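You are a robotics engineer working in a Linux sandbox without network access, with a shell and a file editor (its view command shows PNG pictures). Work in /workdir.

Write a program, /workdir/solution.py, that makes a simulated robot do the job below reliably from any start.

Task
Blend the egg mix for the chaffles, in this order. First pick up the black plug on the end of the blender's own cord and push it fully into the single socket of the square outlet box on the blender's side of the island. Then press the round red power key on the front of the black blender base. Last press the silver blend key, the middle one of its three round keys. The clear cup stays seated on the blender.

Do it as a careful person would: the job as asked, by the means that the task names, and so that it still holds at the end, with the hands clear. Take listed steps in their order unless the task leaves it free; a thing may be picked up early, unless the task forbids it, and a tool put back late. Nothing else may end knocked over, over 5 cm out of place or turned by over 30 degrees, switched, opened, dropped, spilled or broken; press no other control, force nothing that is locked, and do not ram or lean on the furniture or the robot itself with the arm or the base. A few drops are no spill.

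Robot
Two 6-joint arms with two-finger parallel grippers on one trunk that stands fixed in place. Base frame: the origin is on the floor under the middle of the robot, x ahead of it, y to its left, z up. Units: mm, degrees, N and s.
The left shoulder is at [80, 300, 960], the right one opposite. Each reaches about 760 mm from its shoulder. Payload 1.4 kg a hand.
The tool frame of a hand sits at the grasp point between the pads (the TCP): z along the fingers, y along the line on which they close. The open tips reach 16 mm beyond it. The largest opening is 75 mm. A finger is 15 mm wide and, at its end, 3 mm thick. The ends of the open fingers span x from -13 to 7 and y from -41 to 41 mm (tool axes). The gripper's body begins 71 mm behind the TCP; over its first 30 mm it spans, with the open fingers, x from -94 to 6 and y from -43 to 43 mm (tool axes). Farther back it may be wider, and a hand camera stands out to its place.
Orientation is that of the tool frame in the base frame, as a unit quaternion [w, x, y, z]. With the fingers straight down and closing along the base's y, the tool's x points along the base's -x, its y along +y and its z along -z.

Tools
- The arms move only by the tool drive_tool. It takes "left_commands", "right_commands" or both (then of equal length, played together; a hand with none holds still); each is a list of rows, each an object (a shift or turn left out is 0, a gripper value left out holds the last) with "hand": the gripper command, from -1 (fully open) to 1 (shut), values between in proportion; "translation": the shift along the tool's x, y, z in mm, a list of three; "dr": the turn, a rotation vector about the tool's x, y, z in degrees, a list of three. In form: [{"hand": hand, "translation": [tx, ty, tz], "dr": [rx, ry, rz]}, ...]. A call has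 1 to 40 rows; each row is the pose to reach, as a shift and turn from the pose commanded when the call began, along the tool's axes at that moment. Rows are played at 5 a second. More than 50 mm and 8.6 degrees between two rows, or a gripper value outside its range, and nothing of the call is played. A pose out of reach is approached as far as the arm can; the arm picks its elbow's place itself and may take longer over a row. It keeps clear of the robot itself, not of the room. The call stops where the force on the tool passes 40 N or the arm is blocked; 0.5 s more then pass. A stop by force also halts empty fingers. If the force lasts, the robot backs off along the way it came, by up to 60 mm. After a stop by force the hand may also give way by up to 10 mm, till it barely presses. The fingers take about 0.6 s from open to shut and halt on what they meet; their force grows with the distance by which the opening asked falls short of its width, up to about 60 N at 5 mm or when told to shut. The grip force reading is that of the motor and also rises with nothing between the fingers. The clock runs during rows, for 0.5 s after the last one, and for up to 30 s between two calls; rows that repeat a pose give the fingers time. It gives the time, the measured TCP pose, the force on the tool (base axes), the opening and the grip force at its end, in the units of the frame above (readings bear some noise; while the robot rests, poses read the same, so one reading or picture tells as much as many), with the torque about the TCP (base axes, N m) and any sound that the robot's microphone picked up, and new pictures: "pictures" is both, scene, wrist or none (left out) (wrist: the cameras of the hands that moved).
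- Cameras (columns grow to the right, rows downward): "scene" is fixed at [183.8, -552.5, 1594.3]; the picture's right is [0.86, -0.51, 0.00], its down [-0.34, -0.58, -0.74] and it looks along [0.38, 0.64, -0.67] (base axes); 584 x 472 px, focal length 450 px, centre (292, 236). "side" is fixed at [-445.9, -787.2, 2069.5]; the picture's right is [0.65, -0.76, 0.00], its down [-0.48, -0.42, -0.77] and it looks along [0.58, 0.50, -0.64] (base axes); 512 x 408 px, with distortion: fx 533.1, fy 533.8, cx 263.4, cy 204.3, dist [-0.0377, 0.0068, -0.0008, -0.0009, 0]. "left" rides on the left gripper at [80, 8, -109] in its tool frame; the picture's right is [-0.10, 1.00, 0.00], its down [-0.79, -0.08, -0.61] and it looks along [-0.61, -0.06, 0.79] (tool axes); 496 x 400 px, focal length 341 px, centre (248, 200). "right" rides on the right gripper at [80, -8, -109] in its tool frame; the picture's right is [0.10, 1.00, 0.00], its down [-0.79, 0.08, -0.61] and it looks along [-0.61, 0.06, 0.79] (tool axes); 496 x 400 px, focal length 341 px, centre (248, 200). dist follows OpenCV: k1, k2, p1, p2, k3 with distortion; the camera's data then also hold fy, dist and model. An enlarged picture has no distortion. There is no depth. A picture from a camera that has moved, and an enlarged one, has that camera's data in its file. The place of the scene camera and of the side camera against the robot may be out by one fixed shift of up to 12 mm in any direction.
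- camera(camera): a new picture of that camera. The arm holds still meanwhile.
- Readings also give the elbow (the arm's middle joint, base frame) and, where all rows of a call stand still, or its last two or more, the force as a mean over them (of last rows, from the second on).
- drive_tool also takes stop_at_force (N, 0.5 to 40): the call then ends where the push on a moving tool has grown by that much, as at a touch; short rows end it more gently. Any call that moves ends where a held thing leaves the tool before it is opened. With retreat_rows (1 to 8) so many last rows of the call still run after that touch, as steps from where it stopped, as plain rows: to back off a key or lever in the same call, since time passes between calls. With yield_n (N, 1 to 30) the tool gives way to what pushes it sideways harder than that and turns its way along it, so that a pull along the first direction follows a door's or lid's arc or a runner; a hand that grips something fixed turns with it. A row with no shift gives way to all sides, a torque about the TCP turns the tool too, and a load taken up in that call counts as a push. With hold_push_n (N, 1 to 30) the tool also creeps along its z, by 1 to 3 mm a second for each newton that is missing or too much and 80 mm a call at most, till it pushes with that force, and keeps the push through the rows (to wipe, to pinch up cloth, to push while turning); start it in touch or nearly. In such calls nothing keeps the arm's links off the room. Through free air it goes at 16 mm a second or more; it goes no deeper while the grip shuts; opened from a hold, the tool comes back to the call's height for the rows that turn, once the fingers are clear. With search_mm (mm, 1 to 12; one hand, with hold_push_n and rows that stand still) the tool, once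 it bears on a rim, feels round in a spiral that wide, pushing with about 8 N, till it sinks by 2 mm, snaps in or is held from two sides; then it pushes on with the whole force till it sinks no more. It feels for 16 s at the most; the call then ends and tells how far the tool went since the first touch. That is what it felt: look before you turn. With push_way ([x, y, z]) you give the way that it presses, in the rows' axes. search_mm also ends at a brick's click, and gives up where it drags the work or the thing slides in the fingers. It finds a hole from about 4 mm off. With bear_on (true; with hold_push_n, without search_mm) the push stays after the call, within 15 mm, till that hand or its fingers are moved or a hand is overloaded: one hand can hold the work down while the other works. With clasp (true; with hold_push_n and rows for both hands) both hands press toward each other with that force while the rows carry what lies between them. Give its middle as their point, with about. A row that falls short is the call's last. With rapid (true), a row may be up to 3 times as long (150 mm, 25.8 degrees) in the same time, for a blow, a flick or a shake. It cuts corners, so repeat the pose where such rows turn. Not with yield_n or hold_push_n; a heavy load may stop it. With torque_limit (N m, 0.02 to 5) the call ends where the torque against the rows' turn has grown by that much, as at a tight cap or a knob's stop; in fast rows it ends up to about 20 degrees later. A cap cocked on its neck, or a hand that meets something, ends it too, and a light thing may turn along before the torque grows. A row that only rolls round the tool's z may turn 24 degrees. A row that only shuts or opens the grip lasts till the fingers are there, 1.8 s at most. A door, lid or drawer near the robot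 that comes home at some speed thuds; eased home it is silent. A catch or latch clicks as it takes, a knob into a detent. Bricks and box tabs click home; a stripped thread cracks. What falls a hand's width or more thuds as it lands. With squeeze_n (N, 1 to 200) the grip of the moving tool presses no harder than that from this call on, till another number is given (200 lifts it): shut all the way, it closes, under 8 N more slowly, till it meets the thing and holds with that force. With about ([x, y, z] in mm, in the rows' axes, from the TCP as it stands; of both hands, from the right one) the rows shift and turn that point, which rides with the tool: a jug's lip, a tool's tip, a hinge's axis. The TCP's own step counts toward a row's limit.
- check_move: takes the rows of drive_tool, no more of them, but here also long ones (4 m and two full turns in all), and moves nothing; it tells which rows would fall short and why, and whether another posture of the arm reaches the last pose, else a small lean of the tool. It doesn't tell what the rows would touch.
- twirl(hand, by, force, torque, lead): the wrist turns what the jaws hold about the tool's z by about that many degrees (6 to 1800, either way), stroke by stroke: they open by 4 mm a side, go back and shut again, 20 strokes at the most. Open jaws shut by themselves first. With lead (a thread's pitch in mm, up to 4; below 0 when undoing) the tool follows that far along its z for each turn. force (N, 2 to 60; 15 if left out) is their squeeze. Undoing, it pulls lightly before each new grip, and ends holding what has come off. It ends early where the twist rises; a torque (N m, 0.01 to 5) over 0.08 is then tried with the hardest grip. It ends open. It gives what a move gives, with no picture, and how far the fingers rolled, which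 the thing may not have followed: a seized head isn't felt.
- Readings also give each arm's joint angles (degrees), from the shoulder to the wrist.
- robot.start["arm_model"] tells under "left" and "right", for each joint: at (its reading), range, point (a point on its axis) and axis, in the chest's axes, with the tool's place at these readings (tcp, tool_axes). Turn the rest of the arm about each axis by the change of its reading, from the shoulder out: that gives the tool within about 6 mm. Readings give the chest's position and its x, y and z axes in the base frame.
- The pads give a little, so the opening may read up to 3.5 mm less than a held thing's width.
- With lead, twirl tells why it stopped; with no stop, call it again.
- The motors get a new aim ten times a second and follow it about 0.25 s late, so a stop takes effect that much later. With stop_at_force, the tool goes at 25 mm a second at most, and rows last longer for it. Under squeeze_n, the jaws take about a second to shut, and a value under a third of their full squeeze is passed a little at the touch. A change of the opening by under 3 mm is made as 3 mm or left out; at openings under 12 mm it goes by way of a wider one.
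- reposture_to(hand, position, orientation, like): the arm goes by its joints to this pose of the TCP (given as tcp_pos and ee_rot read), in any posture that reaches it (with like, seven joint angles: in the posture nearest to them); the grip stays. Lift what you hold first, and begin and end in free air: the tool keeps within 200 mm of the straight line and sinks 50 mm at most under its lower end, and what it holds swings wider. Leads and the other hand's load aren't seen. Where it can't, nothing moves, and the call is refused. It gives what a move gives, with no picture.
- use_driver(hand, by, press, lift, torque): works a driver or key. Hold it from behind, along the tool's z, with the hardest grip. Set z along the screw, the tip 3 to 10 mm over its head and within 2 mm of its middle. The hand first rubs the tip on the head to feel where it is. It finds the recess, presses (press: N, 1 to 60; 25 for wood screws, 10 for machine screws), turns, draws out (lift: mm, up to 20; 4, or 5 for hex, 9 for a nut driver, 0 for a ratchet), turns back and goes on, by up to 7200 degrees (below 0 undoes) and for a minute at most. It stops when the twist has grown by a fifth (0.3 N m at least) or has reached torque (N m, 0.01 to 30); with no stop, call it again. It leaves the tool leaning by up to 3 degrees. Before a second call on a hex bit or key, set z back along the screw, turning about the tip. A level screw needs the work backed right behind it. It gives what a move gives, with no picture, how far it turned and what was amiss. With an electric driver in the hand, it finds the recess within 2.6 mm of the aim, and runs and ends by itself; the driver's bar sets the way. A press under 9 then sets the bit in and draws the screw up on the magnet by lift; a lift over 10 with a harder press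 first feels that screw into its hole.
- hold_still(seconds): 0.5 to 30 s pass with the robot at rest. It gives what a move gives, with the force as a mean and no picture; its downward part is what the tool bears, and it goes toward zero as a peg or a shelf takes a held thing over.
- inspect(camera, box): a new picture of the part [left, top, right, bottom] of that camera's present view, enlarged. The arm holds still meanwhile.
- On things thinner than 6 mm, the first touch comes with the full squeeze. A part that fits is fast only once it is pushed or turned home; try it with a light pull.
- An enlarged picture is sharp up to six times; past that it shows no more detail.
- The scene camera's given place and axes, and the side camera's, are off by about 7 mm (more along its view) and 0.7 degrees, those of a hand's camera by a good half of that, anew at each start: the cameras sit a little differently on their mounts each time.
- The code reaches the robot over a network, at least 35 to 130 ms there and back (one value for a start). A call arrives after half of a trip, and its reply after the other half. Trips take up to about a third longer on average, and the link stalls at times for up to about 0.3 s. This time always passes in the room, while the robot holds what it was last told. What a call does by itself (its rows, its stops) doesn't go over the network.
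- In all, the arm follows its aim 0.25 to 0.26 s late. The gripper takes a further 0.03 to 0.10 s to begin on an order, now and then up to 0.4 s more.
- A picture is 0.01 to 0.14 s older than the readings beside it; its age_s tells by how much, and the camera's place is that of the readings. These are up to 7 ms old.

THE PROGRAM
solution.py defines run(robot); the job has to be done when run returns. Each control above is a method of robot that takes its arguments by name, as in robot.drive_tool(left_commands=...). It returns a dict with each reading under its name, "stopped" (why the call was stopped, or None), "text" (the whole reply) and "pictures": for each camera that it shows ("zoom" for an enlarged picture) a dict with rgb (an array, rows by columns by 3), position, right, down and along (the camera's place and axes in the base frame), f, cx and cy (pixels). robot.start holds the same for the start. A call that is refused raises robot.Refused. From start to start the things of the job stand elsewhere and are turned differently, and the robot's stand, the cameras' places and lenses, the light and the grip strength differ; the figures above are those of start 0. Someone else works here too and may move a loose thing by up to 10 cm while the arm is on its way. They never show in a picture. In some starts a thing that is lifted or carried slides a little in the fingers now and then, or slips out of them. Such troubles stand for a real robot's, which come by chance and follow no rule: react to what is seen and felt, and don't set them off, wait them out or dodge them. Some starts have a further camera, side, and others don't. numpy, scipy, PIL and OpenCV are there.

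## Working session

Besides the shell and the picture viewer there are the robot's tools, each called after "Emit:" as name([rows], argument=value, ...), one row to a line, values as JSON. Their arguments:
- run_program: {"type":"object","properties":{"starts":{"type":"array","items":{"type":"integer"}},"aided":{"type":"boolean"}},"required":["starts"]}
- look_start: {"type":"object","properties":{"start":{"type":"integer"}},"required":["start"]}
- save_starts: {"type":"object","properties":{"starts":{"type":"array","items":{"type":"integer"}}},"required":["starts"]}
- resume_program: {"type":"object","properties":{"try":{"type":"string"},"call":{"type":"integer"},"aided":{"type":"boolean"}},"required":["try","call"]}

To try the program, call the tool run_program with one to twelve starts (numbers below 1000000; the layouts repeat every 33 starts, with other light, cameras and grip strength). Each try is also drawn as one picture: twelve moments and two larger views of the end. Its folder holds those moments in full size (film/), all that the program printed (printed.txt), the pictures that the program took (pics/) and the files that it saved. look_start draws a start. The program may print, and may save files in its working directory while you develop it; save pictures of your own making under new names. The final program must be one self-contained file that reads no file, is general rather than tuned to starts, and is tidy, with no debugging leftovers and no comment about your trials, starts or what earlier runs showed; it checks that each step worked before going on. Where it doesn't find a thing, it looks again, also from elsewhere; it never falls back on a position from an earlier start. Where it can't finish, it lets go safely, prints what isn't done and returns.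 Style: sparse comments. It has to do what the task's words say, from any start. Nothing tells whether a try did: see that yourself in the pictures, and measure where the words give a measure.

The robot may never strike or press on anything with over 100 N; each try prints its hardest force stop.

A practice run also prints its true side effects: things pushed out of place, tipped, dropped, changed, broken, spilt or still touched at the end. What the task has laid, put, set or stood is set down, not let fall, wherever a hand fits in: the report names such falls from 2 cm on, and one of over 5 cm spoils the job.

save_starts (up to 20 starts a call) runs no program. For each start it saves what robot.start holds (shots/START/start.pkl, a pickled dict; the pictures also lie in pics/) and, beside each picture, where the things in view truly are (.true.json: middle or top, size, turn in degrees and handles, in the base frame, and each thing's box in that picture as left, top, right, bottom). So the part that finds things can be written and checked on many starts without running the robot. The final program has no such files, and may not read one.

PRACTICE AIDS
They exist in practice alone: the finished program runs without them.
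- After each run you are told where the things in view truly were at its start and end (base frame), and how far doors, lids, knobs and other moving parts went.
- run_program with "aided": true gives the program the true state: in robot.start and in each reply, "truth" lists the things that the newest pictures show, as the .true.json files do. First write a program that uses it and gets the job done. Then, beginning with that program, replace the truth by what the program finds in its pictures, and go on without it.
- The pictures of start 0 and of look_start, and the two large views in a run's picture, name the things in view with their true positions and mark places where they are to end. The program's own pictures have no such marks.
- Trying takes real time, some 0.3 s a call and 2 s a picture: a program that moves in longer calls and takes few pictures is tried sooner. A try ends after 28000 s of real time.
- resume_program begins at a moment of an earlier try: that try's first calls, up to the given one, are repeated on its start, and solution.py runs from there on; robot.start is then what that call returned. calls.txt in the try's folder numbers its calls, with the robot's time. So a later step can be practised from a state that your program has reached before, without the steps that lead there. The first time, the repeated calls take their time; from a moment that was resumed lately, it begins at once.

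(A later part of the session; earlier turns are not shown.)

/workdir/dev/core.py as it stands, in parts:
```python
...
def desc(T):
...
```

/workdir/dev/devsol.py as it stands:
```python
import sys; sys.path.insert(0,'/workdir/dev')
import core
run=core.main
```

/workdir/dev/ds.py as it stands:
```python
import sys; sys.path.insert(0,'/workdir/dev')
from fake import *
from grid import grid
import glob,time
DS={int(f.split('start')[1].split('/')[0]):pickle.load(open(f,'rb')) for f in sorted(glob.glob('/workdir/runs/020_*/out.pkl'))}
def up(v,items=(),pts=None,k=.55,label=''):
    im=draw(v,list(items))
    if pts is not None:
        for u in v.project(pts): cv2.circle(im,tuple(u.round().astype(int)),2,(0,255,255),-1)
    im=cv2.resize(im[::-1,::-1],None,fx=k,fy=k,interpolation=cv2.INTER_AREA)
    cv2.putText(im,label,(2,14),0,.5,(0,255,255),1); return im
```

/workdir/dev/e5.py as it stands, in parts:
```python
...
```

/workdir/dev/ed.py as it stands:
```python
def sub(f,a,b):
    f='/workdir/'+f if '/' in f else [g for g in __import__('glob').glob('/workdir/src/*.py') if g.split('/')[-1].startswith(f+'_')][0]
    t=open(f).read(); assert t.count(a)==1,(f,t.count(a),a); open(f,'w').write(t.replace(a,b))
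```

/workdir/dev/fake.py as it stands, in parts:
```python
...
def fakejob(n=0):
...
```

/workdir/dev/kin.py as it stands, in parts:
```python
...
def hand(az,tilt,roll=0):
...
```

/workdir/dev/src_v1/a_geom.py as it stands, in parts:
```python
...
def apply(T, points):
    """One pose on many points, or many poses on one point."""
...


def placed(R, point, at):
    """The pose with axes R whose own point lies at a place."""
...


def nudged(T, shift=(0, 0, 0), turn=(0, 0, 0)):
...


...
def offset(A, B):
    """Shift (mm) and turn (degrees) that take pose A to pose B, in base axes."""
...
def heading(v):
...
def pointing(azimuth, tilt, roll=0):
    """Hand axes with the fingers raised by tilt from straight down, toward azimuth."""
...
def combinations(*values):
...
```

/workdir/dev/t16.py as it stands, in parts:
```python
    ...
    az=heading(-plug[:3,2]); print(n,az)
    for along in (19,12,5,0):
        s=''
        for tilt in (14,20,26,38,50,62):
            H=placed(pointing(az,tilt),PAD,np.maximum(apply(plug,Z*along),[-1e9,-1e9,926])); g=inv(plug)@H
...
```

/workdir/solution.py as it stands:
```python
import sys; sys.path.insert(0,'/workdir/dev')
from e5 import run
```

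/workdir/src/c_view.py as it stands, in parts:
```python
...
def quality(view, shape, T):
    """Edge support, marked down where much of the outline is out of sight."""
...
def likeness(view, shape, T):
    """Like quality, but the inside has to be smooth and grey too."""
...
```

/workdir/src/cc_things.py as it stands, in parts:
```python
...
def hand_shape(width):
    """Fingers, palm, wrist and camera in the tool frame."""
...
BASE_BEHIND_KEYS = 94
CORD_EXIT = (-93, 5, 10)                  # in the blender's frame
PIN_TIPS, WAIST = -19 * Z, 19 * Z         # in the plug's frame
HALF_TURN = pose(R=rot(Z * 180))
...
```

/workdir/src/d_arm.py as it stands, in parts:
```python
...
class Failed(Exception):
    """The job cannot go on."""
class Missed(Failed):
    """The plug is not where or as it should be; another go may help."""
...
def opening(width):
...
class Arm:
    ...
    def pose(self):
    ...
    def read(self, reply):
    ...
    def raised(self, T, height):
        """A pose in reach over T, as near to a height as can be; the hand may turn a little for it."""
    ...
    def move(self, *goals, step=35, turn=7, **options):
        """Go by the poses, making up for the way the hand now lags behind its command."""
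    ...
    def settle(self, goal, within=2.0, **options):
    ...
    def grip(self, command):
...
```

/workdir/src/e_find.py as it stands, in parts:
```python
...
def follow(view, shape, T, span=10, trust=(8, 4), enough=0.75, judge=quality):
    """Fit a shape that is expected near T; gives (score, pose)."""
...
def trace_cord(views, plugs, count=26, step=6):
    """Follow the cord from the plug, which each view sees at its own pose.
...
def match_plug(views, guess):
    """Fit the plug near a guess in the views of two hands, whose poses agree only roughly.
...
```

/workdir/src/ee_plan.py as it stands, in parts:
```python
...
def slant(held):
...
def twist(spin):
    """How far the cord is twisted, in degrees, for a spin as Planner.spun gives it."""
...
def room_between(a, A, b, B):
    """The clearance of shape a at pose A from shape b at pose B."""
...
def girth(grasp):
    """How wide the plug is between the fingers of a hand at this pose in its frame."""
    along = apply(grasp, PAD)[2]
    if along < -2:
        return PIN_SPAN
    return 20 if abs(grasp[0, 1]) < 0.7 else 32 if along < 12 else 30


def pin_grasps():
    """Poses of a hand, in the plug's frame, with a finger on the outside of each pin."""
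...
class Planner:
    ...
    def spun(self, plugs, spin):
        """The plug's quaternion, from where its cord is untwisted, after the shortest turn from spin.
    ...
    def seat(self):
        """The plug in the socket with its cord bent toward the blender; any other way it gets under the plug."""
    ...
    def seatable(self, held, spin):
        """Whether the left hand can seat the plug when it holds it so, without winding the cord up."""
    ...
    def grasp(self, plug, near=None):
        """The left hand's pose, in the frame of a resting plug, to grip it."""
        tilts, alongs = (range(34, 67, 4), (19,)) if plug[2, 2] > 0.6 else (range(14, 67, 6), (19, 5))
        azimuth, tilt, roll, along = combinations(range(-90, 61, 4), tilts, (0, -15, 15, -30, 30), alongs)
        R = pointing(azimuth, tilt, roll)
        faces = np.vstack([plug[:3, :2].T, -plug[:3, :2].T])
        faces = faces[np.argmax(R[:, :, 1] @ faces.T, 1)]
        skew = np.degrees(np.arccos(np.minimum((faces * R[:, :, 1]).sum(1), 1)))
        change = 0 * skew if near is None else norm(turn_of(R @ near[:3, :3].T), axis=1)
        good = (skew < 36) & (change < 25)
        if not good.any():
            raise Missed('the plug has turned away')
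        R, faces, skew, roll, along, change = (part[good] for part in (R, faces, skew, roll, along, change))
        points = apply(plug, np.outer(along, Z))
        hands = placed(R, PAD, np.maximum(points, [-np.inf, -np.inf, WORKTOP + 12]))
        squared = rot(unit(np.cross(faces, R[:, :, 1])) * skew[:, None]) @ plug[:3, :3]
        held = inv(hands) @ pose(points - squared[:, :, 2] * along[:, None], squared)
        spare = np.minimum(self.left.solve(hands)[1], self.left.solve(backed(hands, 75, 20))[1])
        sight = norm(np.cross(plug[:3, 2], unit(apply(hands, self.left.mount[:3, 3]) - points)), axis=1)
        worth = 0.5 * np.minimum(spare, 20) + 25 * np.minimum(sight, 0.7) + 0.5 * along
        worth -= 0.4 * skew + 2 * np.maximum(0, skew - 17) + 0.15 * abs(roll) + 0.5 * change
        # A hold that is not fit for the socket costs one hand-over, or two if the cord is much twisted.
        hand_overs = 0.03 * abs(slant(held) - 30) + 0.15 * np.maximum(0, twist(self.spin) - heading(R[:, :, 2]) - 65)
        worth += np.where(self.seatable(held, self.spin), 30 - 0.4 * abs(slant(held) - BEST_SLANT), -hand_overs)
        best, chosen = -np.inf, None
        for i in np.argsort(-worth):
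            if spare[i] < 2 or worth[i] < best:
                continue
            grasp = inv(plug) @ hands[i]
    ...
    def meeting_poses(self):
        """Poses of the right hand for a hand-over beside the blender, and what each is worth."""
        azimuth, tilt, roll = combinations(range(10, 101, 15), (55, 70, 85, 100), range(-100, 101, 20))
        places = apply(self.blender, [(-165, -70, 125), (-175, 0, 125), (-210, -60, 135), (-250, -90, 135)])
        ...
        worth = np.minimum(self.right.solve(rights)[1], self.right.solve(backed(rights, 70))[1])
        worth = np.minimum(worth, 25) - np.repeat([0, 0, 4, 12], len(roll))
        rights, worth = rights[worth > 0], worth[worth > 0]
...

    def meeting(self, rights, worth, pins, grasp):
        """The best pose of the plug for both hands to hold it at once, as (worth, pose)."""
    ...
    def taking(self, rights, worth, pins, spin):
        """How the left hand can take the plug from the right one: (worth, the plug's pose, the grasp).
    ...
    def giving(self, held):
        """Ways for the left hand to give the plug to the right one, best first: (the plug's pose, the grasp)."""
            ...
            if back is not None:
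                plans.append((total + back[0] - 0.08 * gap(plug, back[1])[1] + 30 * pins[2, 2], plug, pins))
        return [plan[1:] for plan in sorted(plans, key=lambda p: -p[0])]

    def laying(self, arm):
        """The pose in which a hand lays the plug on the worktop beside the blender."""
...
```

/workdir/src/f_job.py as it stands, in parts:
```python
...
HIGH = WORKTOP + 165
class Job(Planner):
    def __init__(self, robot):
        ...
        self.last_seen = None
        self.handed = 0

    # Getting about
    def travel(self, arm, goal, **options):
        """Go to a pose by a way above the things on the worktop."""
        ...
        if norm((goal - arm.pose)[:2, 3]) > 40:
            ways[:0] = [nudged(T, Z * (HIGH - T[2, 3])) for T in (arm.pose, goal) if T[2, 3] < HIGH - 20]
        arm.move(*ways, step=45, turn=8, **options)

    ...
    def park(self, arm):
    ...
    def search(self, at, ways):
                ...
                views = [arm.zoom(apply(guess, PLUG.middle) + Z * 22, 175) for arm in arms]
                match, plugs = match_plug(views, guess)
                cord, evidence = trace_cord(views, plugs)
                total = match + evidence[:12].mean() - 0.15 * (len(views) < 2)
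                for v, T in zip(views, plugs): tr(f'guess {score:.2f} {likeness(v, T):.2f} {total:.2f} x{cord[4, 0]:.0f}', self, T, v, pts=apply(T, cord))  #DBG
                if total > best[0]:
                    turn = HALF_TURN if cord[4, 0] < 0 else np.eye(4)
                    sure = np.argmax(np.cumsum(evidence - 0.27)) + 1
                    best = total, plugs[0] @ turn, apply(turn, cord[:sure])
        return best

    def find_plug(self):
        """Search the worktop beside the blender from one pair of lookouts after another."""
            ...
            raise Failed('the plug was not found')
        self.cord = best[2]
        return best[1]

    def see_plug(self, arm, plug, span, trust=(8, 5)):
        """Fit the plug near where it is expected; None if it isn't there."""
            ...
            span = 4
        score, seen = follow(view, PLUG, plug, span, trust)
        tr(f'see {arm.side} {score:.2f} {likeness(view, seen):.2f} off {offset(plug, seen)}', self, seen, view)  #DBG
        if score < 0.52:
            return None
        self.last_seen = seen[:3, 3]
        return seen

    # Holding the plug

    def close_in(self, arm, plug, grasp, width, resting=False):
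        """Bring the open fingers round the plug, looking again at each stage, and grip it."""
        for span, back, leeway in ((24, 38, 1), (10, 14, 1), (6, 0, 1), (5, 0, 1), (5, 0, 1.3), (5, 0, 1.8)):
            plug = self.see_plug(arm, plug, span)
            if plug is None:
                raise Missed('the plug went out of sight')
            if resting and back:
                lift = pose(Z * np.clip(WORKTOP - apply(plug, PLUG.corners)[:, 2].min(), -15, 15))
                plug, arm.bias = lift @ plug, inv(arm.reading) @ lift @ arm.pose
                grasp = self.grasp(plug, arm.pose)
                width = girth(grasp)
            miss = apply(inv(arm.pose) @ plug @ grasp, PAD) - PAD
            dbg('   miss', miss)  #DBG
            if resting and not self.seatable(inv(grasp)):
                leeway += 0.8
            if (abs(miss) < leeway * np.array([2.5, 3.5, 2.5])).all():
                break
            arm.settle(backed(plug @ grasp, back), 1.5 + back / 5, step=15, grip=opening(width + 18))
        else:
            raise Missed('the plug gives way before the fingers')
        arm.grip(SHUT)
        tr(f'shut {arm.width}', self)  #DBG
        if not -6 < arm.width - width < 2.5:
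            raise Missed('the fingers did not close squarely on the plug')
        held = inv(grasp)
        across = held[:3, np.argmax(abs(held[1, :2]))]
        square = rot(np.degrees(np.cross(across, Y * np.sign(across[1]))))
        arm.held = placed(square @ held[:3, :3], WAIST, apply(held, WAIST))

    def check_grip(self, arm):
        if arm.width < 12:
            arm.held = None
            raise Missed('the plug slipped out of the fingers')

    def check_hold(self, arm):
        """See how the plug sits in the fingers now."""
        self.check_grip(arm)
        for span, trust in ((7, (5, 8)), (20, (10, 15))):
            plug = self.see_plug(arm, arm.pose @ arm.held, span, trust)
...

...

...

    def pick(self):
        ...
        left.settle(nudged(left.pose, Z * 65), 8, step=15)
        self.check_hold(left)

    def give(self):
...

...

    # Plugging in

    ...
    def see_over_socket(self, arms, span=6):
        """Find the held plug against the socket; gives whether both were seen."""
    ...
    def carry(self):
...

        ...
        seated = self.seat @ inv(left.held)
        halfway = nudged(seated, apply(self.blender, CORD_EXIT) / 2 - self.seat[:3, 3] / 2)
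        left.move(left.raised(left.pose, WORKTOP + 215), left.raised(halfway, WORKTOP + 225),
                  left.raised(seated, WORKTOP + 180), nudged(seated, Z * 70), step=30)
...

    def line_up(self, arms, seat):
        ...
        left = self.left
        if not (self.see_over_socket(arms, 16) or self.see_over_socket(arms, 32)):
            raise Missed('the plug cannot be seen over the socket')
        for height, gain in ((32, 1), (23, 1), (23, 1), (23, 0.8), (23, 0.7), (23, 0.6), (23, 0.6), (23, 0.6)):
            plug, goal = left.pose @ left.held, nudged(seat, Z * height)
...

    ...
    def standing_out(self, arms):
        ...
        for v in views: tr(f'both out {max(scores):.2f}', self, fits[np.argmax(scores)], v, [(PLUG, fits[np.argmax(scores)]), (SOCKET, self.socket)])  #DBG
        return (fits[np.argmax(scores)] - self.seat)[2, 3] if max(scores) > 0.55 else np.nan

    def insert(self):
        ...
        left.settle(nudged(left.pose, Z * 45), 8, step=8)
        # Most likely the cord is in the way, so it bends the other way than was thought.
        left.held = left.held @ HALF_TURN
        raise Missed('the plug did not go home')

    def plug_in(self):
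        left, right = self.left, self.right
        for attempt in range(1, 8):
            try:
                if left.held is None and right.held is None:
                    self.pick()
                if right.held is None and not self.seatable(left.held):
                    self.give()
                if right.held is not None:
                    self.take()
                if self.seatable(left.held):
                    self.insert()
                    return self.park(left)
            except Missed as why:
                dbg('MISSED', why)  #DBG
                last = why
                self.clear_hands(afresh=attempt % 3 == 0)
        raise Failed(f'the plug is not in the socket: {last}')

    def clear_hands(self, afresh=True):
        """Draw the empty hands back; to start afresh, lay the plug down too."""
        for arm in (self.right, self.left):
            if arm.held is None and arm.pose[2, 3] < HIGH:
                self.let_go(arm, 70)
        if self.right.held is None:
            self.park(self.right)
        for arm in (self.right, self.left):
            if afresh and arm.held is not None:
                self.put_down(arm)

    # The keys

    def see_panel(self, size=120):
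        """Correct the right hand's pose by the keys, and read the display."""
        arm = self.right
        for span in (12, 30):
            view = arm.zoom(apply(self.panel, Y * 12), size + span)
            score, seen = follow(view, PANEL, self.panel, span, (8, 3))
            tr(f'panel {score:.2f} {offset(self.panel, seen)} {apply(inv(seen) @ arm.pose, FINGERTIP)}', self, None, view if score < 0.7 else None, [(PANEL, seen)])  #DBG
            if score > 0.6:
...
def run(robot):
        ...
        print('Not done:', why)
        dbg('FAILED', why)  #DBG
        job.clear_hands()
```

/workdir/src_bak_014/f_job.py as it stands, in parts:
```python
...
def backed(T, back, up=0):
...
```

```bash
cd /workdir/dev; cat > p3.py <<'E'
from ed import sub
sub('ee','''    if along < -2:
        return PIN_SPAN
    return 20 if abs(grasp[0, 1]) < 0.7 else 32 if along < 12 else 30
''','''    return PIN_SPAN if along < 0 else 9 if along > 34 else 20 if abs(grasp[0, 1]) < 0.7 else 30
''')
sub('ee','''        tilts, alongs = (range(34, 67, 4), (19,)) if plug[2, 2] > 0.6 else (range(14, 67, 6), (19, 5))
        azimuth, tilt, roll, along = combinations(range(-90, 61, 4), tilts, (0, -15, 15, -30, 30), alongs)
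''','''        alongs = (WAIST[2],) if plug[2, 2] > 0.6 else (WAIST[2], NECK[2])
        azimuth, tilt, roll, along = combinations(range(-90, 61, 4), range(30, 67, 4), (0, -15, 15, -30, 30), alongs)
''')
sub('ee','''25 * np.minimum(sight, 0.7) + 0.5 * along
''','''25 * np.minimum(sight, 0.7) - 0.3 * along
''')
sub('ee','np.repeat([0, 0, 4, 12], len(roll))','np.repeat([0, 0, 6, 14], len(roll))')
sub('ee','''total + back[0] - 0.08 * gap(plug, back[1])[1] + 30 * pins[2, 2]''','''total + back[0] - 0.04 * gap(plug, back[1])[1] + 50 * pins[2, 2]''')
sub('cc','''PIN_TIPS, WAIST = -19 * Z, 19 * Z         # in the plug's frame''','''PIN_TIPS, WAIST, NECK = -19 * Z, 19 * Z, 45 * Z       # in the plug's frame''')
sub('f','''        self.handed = 0
''','''        self.misses = 0
''')
sub('f','''            ways[:0] = [nudged(T, Z * (HIGH - T[2, 3])) for T in (arm.pose, goal) if T[2, 3] < HIGH - 20]''',
'''            ways[:0] = [arm.raised(T, HIGH) for T in (arm.pose, goal) if T[2, 3] < HIGH - 20]''')
sub('f','''                match, plugs = match_plug(views, guess)
                cord, evidence = trace_cord(views, plugs)
                total = match + evidence[:12].mean() - 0.15 * (len(views) < 2)
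                for v, T in zip(views, plugs): tr(f'guess {score:.2f} {likeness(v, T):.2f} {total:.2f} x{cord[4, 0]:.0f}', self, T, v, pts=apply(T, cord))  #DBG
''','''                matches, plugs = match_plug(views, guess)
                cord, evidence = trace_cord(views, plugs)
                total = np.mean(matches) + evidence[:12].mean() - 0.15 * (len(views) < 2)
                for v, T, m in zip(views, plugs, matches): tr(f'guess {score:.2f} {m:.2f} {total:.2f} x{cord[4, 0]:.0f}', self, T, v if total > 0.9 else None, pts=apply(T, cord))  #DBG
''')
sub('f','''                    best = total, plugs[0] @ turn, apply(turn, cord[:sure])
''','''                    clearest = 0 if matches[0] > 0.62 else np.argmax(matches)
                    best = total, plugs[clearest] @ turn, apply(turn, cord[:sure])
''')
sub('f','''        self.cord = best[2]
        return best[1]

    def see_plug(self, arm, plug, span, trust=(8, 5)):''','''        _, plug, self.cord = best
        # A cord that comes back round the plug shows which way it is twisted.
        wrap = heading(self.cord[-1])
        self.spin = self.spun(plug, Rotation.from_rotvec(Z * -2.4 * np.sign(wrap) * (abs(wrap) > 70)).as_quat())
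        return plug

    def see_plug(self, arm, plug, span, trust=(8, 5), resting=False):''')
sub('f','''        score, seen = follow(view, PLUG, plug, span, trust)
        tr(f'see {arm.side} {score:.2f} {likeness(view, seen):.2f} off {offset(plug, seen)}', self, seen, view)  #DBG
        if score < 0.52:
            return None
        self.last_seen = seen[:3, 3]
        return seen
''','''        score, seen = follow(view, PLUG, plug, span, trust, judge=likeness if resting else quality)
        tr(f'see {arm.side} {quality(view, PLUG, seen):.2f} {likeness(view, PLUG, seen):.2f} off {offset(plug, seen)}', self, seen, view)  #DBG
        if score < (0.4 if resting else 0.52):
            return None
        self.last_seen, self.spin = seen[:3, 3], self.spun(seen, self.spin)
        return seen
''')
t=open('/workdir/src/f_job.py').read()
a,b=t.index('    # Holding the plug'),t.index('    # Plugging in')
t=t[:a]+'''    # Holding the plug

    def close_in(self, arm, plug, grasp, resting=False):
        """Bring the open fingers round the plug, looking again at each stage, and grip it."""
        for span, back, leeway in ((20, 38, 1), (10, 14, 1), (6, 0, 1), (5, 0, 1), (5, 0, 1.3), (5, 0, 1.8)):
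            plug = self.see_plug(arm, plug, span, resting=resting)
            if plug is None:
                raise Missed('the plug went out of sight')
            if resting and back:
                lift = pose(Z * np.clip(WORKTOP - apply(plug, PLUG.corners)[:, 2].min(), -12, 12))
                plug, arm.bias = lift @ plug, inv(arm.reading) @ lift @ arm.pose
                grasp = self.grasp(plug, arm.pose)
            miss = apply(inv(arm.pose) @ plug @ grasp, PAD) - PAD
            dbg('   miss', miss)  #DBG
            if resting and not self.seatable(inv(grasp), self.spin):
                leeway += 0.6
            if (abs(miss) < leeway * np.array([2.5, 3.5, 2.5])).all():
                break
            arm.settle(backed(plug @ grasp, back), 1.5 + back / 5, step=15, grip=opening(girth(grasp) + 18))
        else:
            raise Missed('the plug gives way before the fingers')
        arm.grip(SHUT)
        tr(f'shut {arm.width}', self)  #DBG
        if abs(arm.width + 0.8 - girth(grasp)) > (5 if girth(grasp) < 15 else 2.2):
            raise Missed('the fingers did not close squarely on the plug')
        held = inv(grasp)
        across = held[:3, np.argmax(abs(held[1, :2]))]
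        square = rot(np.degrees(np.cross(across, Y * np.sign(across[1]))))
        arm.held = placed(square @ held[:3, :3], apply(grasp, PAD), PAD)

    def check_grip(self, arm):
        if arm.width < min(12, girth(inv(arm.held)) - 6):
            arm.held = None
            raise Missed('the plug slipped out of the fingers')

    def check_hold(self, arm):
        """See how the plug sits in the fingers now."""
        self.check_grip(arm)
        for span, trust in ((7, (5, 8)), (20, (10, 15))):
            plug = self.see_plug(arm, arm.pose @ arm.held, span, trust)
            if plug is not None:
                arm.held = inv(arm.pose) @ plug
                dbg('   held', apply(inv(arm.held), PAD), slant(arm.held), arm.held[1, :3], 'twist', twist(self.spin))  #DBG
                break

    def let_go(self, arm, back=75):
        arm.grip(opening(np.clip(arm.width + 24, 44, 75)))
        arm.held = None
        arm.move(backed(arm.pose, back), step=15)

    def put_down(self, arm):
        goal = self.laying(arm)
        self.travel(arm, nudged(goal, Z * 40))
        arm.settle(goal, 3, step=10)
        self.let_go(arm)
        self.park(arm)

    def pick(self):
        left = self.left
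        plug = self.find_plug()
        grasp = self.grasp(plug)
        self.travel(left, backed(plug @ grasp, 75, 20))
        self.close_in(left, plug, grasp, resting=True)
        left.settle(left.raised(left.pose, left.pose[2, 3] + 65), 8, step=15)
        self.check_hold(left)

    def give(self):
        """Have the right hand take the plug by its pins, so that the left one can take a better hold."""
        left, right = self.left, self.right
        plans = self.giving(left.held)
        if not plans:
            self.spin = -self.spin
            plans = self.giving(left.held)
        if not plans:
            self.put_down(left)
            raise Missed('the plug cannot be handed over')
        plug, pins = plans[self.misses // 2 % len(plans)]
        dbg('  give L', desc(plug @ inv(left.held)), 'R', desc(plug @ pins), 'cord', plug[:3, 2], 'hook', plug[:3, 0], apply(inv(self.blender), plug[:3, 3]).round(), len(plans))  #DBG
        goal = plug @ inv(left.held)
        left.move(left.raised(left.pose, HIGH - 20), goal, step=25)
        left.settle(goal, 5)
        self.check_hold(left)
        plug = left.pose @ left.held
        self.travel(right, backed(plug @ pins, 140))
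        right.move(backed(plug @ pins, 70))
        self.close_in(right, plug, pins)
        self.let_go(left, 120)
        self.check_hold(right)

    def take(self):
        """Take the plug back from the right hand."""
        left, right = self.left, self.right
        meetings, pins = self.meeting_poses(), inv(right.held)
        plan = self.taking(*meetings, pins, self.spin) or self.taking(*meetings, pins, -self.spin)
        if plan is None:
            self.put_down(right)
            raise Missed('the plug cannot be taken back')
        _, plug, grasp = plan
        dbg('  take L', desc(plug @ grasp), 'R', desc(plug @ inv(right.held)), 'cord', plug[:3, 2], 'hook', plug[:3, 0], apply(inv(self.blender), plug[:3, 3]).round(), girth(grasp))  #DBG
        right.settle(plug @ pins, 5, step=25)
        self.check_hold(right)
        plug = right.pose @ right.held
        left.move(backed(plug @ grasp, 120), backed(plug @ grasp, 70))
        self.close_in(left, plug, grasp)
        self.let_go(right, 120)
        self.park(right)
        self.check_hold(left)

'''+t[b:]
a,b=t.index('    def plug_in'),t.index('    # The keys')
t=t[:a]+'''    def plug_in(self):
        left, right = self.left, self.right
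        doubtful = False
        for _ in range(14):
            try:
                if right.held is not None:
                    self.take()
                elif left.held is None:
                    self.pick()
                elif doubtful or not self.seatable(left.held, self.spin):
                    self.give()
                else:
                    self.insert()
                    return self.park(left)
                doubtful = False
            except Missed as why:
                dbg('MISSED', why)  #DBG
                self.misses += 1
                doubtful = self.misses % 2 == 0
                self.clear_hands()
                if self.misses == 7:
                    raise Failed(f'the plug is not in the socket: {why}')
        raise Failed('the plug is not in the socket')

    def clear_hands(self):
        """Draw the empty hands back."""
        for arm in (self.right, self.left):
            if arm.held is None and arm.pose[2, 3] < HIGH:
                self.let_go(arm, 70)
        if self.right.held is None:
            self.park(self.right)

    def give_up(self):
        self.clear_hands()
        for arm in (self.right, self.left):
            if arm.held is not None:
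                self.put_down(arm)

'''+t[b:]
t=t.replace('''        dbg('FAILED', why)  #DBG
        job.clear_hands()''','''        dbg('FAILED', why)  #DBG
        job.give_up()''')
open('/workdir/src/f_job.py','w').write(t)
sub('f','''        halfway = nudged(seated, apply(self.blender, CORD_EXIT) / 2 - self.seat[:3, 3] / 2)
''','''        halfway = nudged(seated, self.blender[:3, :3] @ [120, -50, 0])
''')
sub('cc','''CORD_EXIT = (-93, 5, 10)                  # in the blender's frame
''','')
sub('f','''        if not (self.see_over_socket(arms, 16) or self.see_over_socket(arms, 32)):
            raise Missed('the plug cannot be seen over the socket')
''','''        if not self.see_over_socket(arms, 16):
            left.move(nudged(left.pose, Z * (32 - (left.pose @ left.held - seat)[2, 3])))
            if not self.see_over_socket(arms, 32):
                raise Missed('the plug cannot be seen over the socket')
''')
sub('f','if max(scores) > 0.55 else np.nan','if max(scores) > 0.5 else np.nan')
sub('f','''        # Most likely the cord is in the way, so it bends the other way than was thought.
        left.held = left.held @ HALF_TURN
''','''        self.check_hold(left)
''')
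E
python p3.py; python t12.py 35 37 48 50 51 61 33 2>&1 | cut -c1-170
```

```text
calib left 0.94 [-1.6  1.4 -2.6  0.   0.1 -0. ]
calib right 0.96 [-0.4  0.6 -3.6  0.   0.1 -0. ]
== 33 0 hook 169.0 tilt 1.0 30
  grasp az -10 tilt 42 roll 0 at 19 skew 0 slant 41 girth 20 spare 30 room 28 free -3 sight 1.0 worth -11 twist 119
  give L [-63.  89. -62.] R [ 70.  85. -20.] cord [0.2 0.9 0.3] hook [-0.9  0.3 -0.3] [-216.  -50.  139.] 4 tw 98.0 pitch 25.0
  take L [-43.  81. -96.] R [ 55.  85. -80.] cord [ 0.2  1.  -0. ] hook [-0.2  0.  -1. ] [-171.  -59.  125.] 30 tw 41.0
  give L [ -68.   84. -100.] R [ 55.  85. 100.] cord [ 0.6  0.8 -0.1] hook [-0.2  0.  -1. ] [-166.  -58.  124.] 8 tw 15.0 pitch 0.0
  take L [ -77.   60. -118.] R [55. 85. 40.] cord [ 0.6  0.8 -0.1] hook [ 0.6 -0.5 -0.6] [-166.  -58.  124.] 20 tw -45.0
  SEAT -92.0
  0.2s 1.5s
== 35 2 hook 58.0 tilt 6.0 30
  grasp az -30 tilt 46 roll 0 at 19 skew 2 slant 52 girth 30 spare 46 room 28 free 13 sight 1.0 worth 20 twist 9
  give L [-64.  81. -97.] R [ 40.  85. 100.] cord [ 0.4  0.9 -0. ] hook [-0.2  0.1 -1. ] [-169.  -57.  125.] 8 tw 27.0 pitch 25.0
  take L [ -76.   55. -149.] R [55. 85. 60.] cord [ 0.2  0.9 -0.3] hook [ 0.4 -0.3 -0.9] [-216.  -48.  131.] 20 tw 3.0
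  SEAT -96.0
  0.2s 0.9s
== 37 4 hook 109.0 tilt 8.0 30
  grasp az 18 tilt 54 roll 0 at 19 skew 5 slant 48 girth 30 spare 43 room 29 free 13 sight 1.0 worth 19 twist 66
  give L [-67.  82. -98.] R [ 40.  85. 100.] cord [ 0.4  0.9 -0. ] hook [-0.2  0.1 -1. ] [-170.  -57.  125.] 9 tw 33.0 pitch 25.0
  take L [ -76.   55. -149.] R [55. 85. 60.] cord [ 0.2  0.9 -0.3] hook [ 0.4 -0.3 -0.9] [-218.  -49.  131.] 20 tw 9.0
  SEAT -88.0
  0.2s 0.8s
== 48 15 hook -146.0 tilt 64.0 30
  grasp az -46 tilt 54 roll 0 at 19 skew 10 slant -10 girth 30 spare 51 room 8 free 2 sight 0.4 worth -4 twist -192
  give L [ -82.   73. -160.] R [ 85.  70. -20.] cord [-0.2  0.9  0.5] hook [0.9 0.  0.3] [-173.  -64.  130.] 2 tw -56.0 pitch 50.0
  take L [-56.  92. -56.] R [ 55.  70. -20.] cord [0.3 0.8 0.5] hook [ 0.8 -0.4  0.3] [-169.  -61.  130.] 20 tw -86.0
  SEAT -92.0
  0.2s 0.7s
== 50 17 hook -132.0 tilt 67.0 30
  grasp az -42 tilt 54 roll 0 at 19 skew 0 slant -13 girth 30 spare 53 room 6 free -6 sight 0.3 worth -13 twist -177
  give L [ -70.   67. -136.] R [ 85.  85. -40.] cord [-0.4  0.7  0.5] hook [ 0.8 -0.   0.6] [-259.  -87.  141.] 2 tw -64.0 pitch 50.0
  take L [-63.  75. -64.] R [55. 70. -0.] cord [0.5 0.7 0.5] hook [ 0.8 -0.6 -0. ] [-167.  -60.  131.] 20 tw -80.0
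  SEAT -91.0
  0.3s 0.7s
== 51 18 hook -53.0 tilt 94.0 29
  grasp az 2 tilt 42 roll 0 at 19 skew 7 slant -52 girth 20 spare 23 room 6 free 20 sight 0.3 worth -6 twist 143
  give L [-72.  93.  86.] R [55. 85.  0.] cord [ 0.6  0.8 -0.1] hook [ 0.8 -0.6 -0. ] [-166.  -58.  124.] 6 tw -83.0 pitch 0.0
  take L [ -70.   76. -105.] R [55. 85. 20.] cord [ 0.6  0.8 -0.1] hook [ 0.8 -0.6 -0.3] [-166.  -58.  124.] 20 tw -63.0
  SEAT -93.0
  0.2s 0.9s
== 61 28 hook 72.0 tilt 93.0 30
  grasp az 2 tilt 42 roll 15 at 19 skew 25 slant -53 girth 20 spare 26 room 1 free 20 sight 0.3 worth -28 twist 82
  give L [-56.  86.  93.] R [70. 70. -0.] cord [0.3 0.9 0.1] hook [ 0.9 -0.3 -0. ] [-170.  -59.  126.] 6 tw -67.0 pitch 25.0
  take L [-65.  80. -73.] R [55. 85.  0.] cord [0.5 0.8 0.3] hook [ 0.8 -0.6 -0. ] [-167.  -58.  129.] 20 tw -82.0
  SEAT -94.0
  0.2s 0.9s
```

```bash
cd /workdir/dev; sed -i 's/for along in (19,12,5,0)/for along in (19,40,45,50,56)/; s/for tilt in (14,20,26,38,50,62)/for tilt in (38,42,46,50,56,62)/' t16.py; python t16.py; cat > t17.py <<'E'
from t12 import *
job=fakejob(0)
for n,sl in ((35,52),(35,58),(35,46),(37,48)):
    e=DS[n]; job.socket,job.blender=e['socket'],e['blender']; job.spin=np.array([0,0,0,1.])
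    held=inv(placed(pointing(-90,sl),PAD,WAIST)); rights,worth=job.meeting_poses(); print(n,sl)
    for k,pins in enumerate(pin_grasps()):
        total,plug=job.meeting(rights,worth,pins,inv(held))
        if plug is None: continue
        back=job.taking(rights,worth,pins,job.spun(plug,job.spin))
        if back: print('  ',k,np.degrees(np.arccos(pins[2,2])).round(),'%.0f %.0f'%(total,back[0]),desc(plug@inv(held)),desc(plug@pins),desc(back[1]@back[2]),desc(back[1]@pins),'room %.0f'%room_between(hand_shape(48),pins,hand_shape(52),inv(held)))
E
python t17.py
```

```text
calib left 0.94 [-1.6  1.4 -2.6  0.   0.1 -0. ]
calib right 0.96 [-0.4  0.6 -3.6  0.   0.1 -0. ]
48 -56.462347219657865
19  | t38 free -2 sp 12/29 rm 8 | t42 free -2 sp 22/38 rm 8 | t46 free -2 sp 31/45 rm 8 | t50 free -2 sp 39/49 rm 8 | t56 free -2 sp 41/45 rm 2 | t62 free -2 sp 36/41 rm -15
40  | t38 free -1 sp 12/30 rm 17 | t42 free -1 sp 21/37 rm 17 | t46 free -3 sp 29/45 rm 17 | t50 free -5 sp 37/48 rm 17 | t56 free -4 sp 40/44 rm 11 | t62 free -4 sp 35/40 rm -6
45  | t38 free -0 sp 11/30 rm 20 | t42 free -2 sp 21/37 rm 20 | t46 free -3 sp 29/44 rm 20 | t50 free -3 sp 36/48 rm 20 | t56 free -2 sp 39/44 rm 14 | t62 free -2 sp 34/39 rm -4
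50  | t38 free -2 sp 11/30 rm 22 | t42 free -1 sp 20/37 rm 22 | t46 free -2 sp 28/44 rm 22 | t50 free -2 sp 35/48 rm 22 | t56 free -2 sp 39/43 rm 16 | t62 free -2 sp 34/39 rm -1
56  | t38 free -1 sp 11/30 rm 24 | t42 free -2 sp 20/37 rm 24 | t46 free -2 sp 27/44 rm 24 | t50 free -2 sp 35/48 rm 24 | t56 free -2 sp 39/43 rm 18 | t62 free -2 sp 33/39 rm 1
50 -41.66231652283654
19  | t38 free -1 sp -100/-100 rm 7 | t42 free -1 sp 25/25 rm 7 | t46 free -2 sp 37/37 rm 7 | t50 free -5 sp 46/46 rm 7 | t56 free -8 sp 53/56 rm 1 | t62 free -7 sp 49/53 rm -16
40  | t38 free 2 sp 14/21 rm 15 | t42 free -0 sp 28/35 rm 15 | t46 free -2 sp 38/44 rm 15 | t50 free -4 sp 47/52 rm 15 | t56 free -4 sp 51/55 rm 9 | t62 free -4 sp 48/52 rm -8
45  | t38 free -0 sp 15/24 rm 17 | t42 free -2 sp 28/36 rm 17 | t46 free -4 sp 38/46 rm 17 | t50 free -4 sp 47/53 rm 17 | t56 free -4 sp 51/55 rm 11 | t62 free -3 sp 47/52 rm -6
50  | t38 free -1 sp 16/27 rm 19 | t42 free -1 sp 28/38 rm 19 | t46 free -1 sp 38/47 rm 19 | t50 free -1 sp 47/55 rm 19 | t56 free -1 sp 51/55 rm 13 | t62 free -1 sp 47/52 rm -4
56  | t38 free -2 sp 17/29 rm 21 | t42 free -2 sp 28/40 rm 21 | t46 free -2 sp 38/49 rm 21 | t50 free -2 sp 46/56 rm 20 | t56 free -1 sp 50/54 rm 15 | t62 free -1 sp 47/51 rm -2
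calib left 0.94 [-1.6  1.4 -2.6  0.   0.1 -0. ]
calib right 0.96 [-0.4  0.6 -3.6  0.   0.1 -0. ]
35 52
   0 0.0 25 33 [ -74.   85. -100.] [ 55.  85. 100.] [ -70.   76. -105.] [55. 85. 20.] room 11
   1 25.0 13 38 [ -68.   90. -101.] [ 85.  85. 100.] [-65.  80. -73.] [55. 85.  0.] room 13
   2 25.0 32 32 [-64.  81. -97.] [ 40.  85. 100.] [ -76.   55. -149.] [55. 85. 60.] room 13
   4 50.0 29 21 [-39.  79. -93.] [ 40.  85. 100.] [ -76.   60. -163.] [40. 85. 60.] room 11
   6 0.0 37 -8 [ -59.   85. -100.] [ 70.  85. -80.] [ -53.   84. -100.] [ 70.  85. -80.] room 12
   7 25.0 39 18 [-49.  81. -97.] [ 55.  85. -80.] [ -76.   41. -170.] [  70.   85. -100.] room 12
   8 25.0 18 -25 [ -68.   90. -101.] [ 85.  85. -80.] [ -78.   89. -101.] [ 70.  85. -80.] room 11
   9 50.0 34 -16 [-39.  79. -93.] [ 40.  85. -80.] [-33.  79. -92.] [ 40.  85. -80.] room 11
35 58
   0 0.0 28 33 [ -68.   84. -100.] [ 55.  85. 100.] [ -70.   76. -105.] [55. 85. 20.] room 13
   1 25.0 16 38 [-78.  87. -76.] [ 70. 100.  80.] [-65.  80. -73.] [55. 85.  0.] room 14
   2 25.0 31 32 [-58.  81. -96.] [ 40.  85. 100.] [ -76.   55. -149.] [55. 85. 60.] room 15
   4 50.0 27 21 [-33.  79. -92.] [ 40.  85. 100.] [ -76.   60. -163.] [40. 85. 60.] room 11
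   6 0.0 37 -8 [ -53.   84. -100.] [ 70.  85. -80.] [ -53.   84. -100.] [ 70.  85. -80.] room 11
   7 25.0 37 18 [-43.  81. -96.] [ 55.  85. -80.] [ -76.   41. -170.] [  70.   85. -100.] room 14
   8 25.0 20 -25 [ -78.   89. -101.] [ 70.  85. -80.] [ -78.   89. -101.] [ 70.  85. -80.] room 13
   9 50.0 29 -16 [-33.  79. -92.] [ 40.  85. -80.] [-33.  79. -92.] [ 40.  85. -80.] room 4
35 46
   0 0.0 25 33 [ -65.   86. -101.] [ 70.  85. 100.] [ -70.   76. -105.] [55. 85. 20.] room 11
   1 25.0 13 38 [ -74.   91. -101.] [ 85.  85. 100.] [-65.  80. -73.] [55. 85.  0.] room 12
   2 25.0 31 32 [-70.  82. -98.] [ 40.  85. 100.] [ -76.   55. -149.] [55. 85. 60.] room 13
   4 50.0 30 21 [-45.  80. -94.] [ 40.  85. 100.] [ -76.   60. -163.] [40. 85. 60.] room 11
   6 0.0 35 -8 [ -65.   86. -101.] [ 70.  85. -80.] [ -53.   84. -100.] [ 70.  85. -80.] room 11
   7 25.0 40 18 [-55.  82. -98.] [ 55.  85. -80.] [ -76.   41. -170.] [  70.   85. -100.] room 11
   8 25.0 18 -25 [ -74.   91. -101.] [ 85.  85. -80.] [ -78.   89. -101.] [ 70.  85. -80.] room 11
   9 50.0 35 -16 [-45.  80. -94.] [ 40.  85. -80.] [-33.  79. -92.] [ 40.  85. -80.] room 12
37 48
   0 0.0 23 33 [ -63.   86. -100.] [ 70.  85. 100.] [ -70.   76. -105.] [55. 85. 20.] room 11
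   1 25.0 14 38 [ -72.   91. -101.] [ 85.  85. 100.] [-65.  80. -73.] [55. 85.  0.] room 12
   2 25.0 32 27 [-68.  82. -98.] [ 40.  85. 100.] [ -76.   55. -149.] [55. 85. 60.] room 13
   4 50.0 29 22 [-43.  79. -94.] [ 40.  85. 100.] [ -76.   60. -163.] [40. 85. 60.] room 11
   6 0.0 34 -11 [ -63.   86. -100.] [ 70.  85. -80.] [ -53.   84. -100.] [ 70.  85. -80.] room 12
   7 25.0 39 -8 [-53.  82. -98.] [ 55.  85. -80.] [-43.  81. -96.] [ 55.  85. -80.] room 11
   8 25.0 19 -26 [ -72.   91. -101.] [ 85.  85. -80.] [ -78.   89. -101.] [ 70.  85. -80.] room 11
   9 50.0 35 -16 [-43.  79. -94.] [ 40.  85. -80.] [-33.  79. -92.] [ 40.  85. -80.] room 12
   11 75.0 -9 -54 [-68.  90.  79.] [ 85.  85. 100.] [-78.  92.  79.] [ 85.  85. 100.] room 13
```

```bash
cd /workdir/dev; python - <<'E'
from ed import sub
sub('ee','+ 50 * pins[2, 2]','+ 80 * pins[2, 2]')
E
cp devsol.py ../solution.py; python -c "import core"
```

```text
(no output)
```

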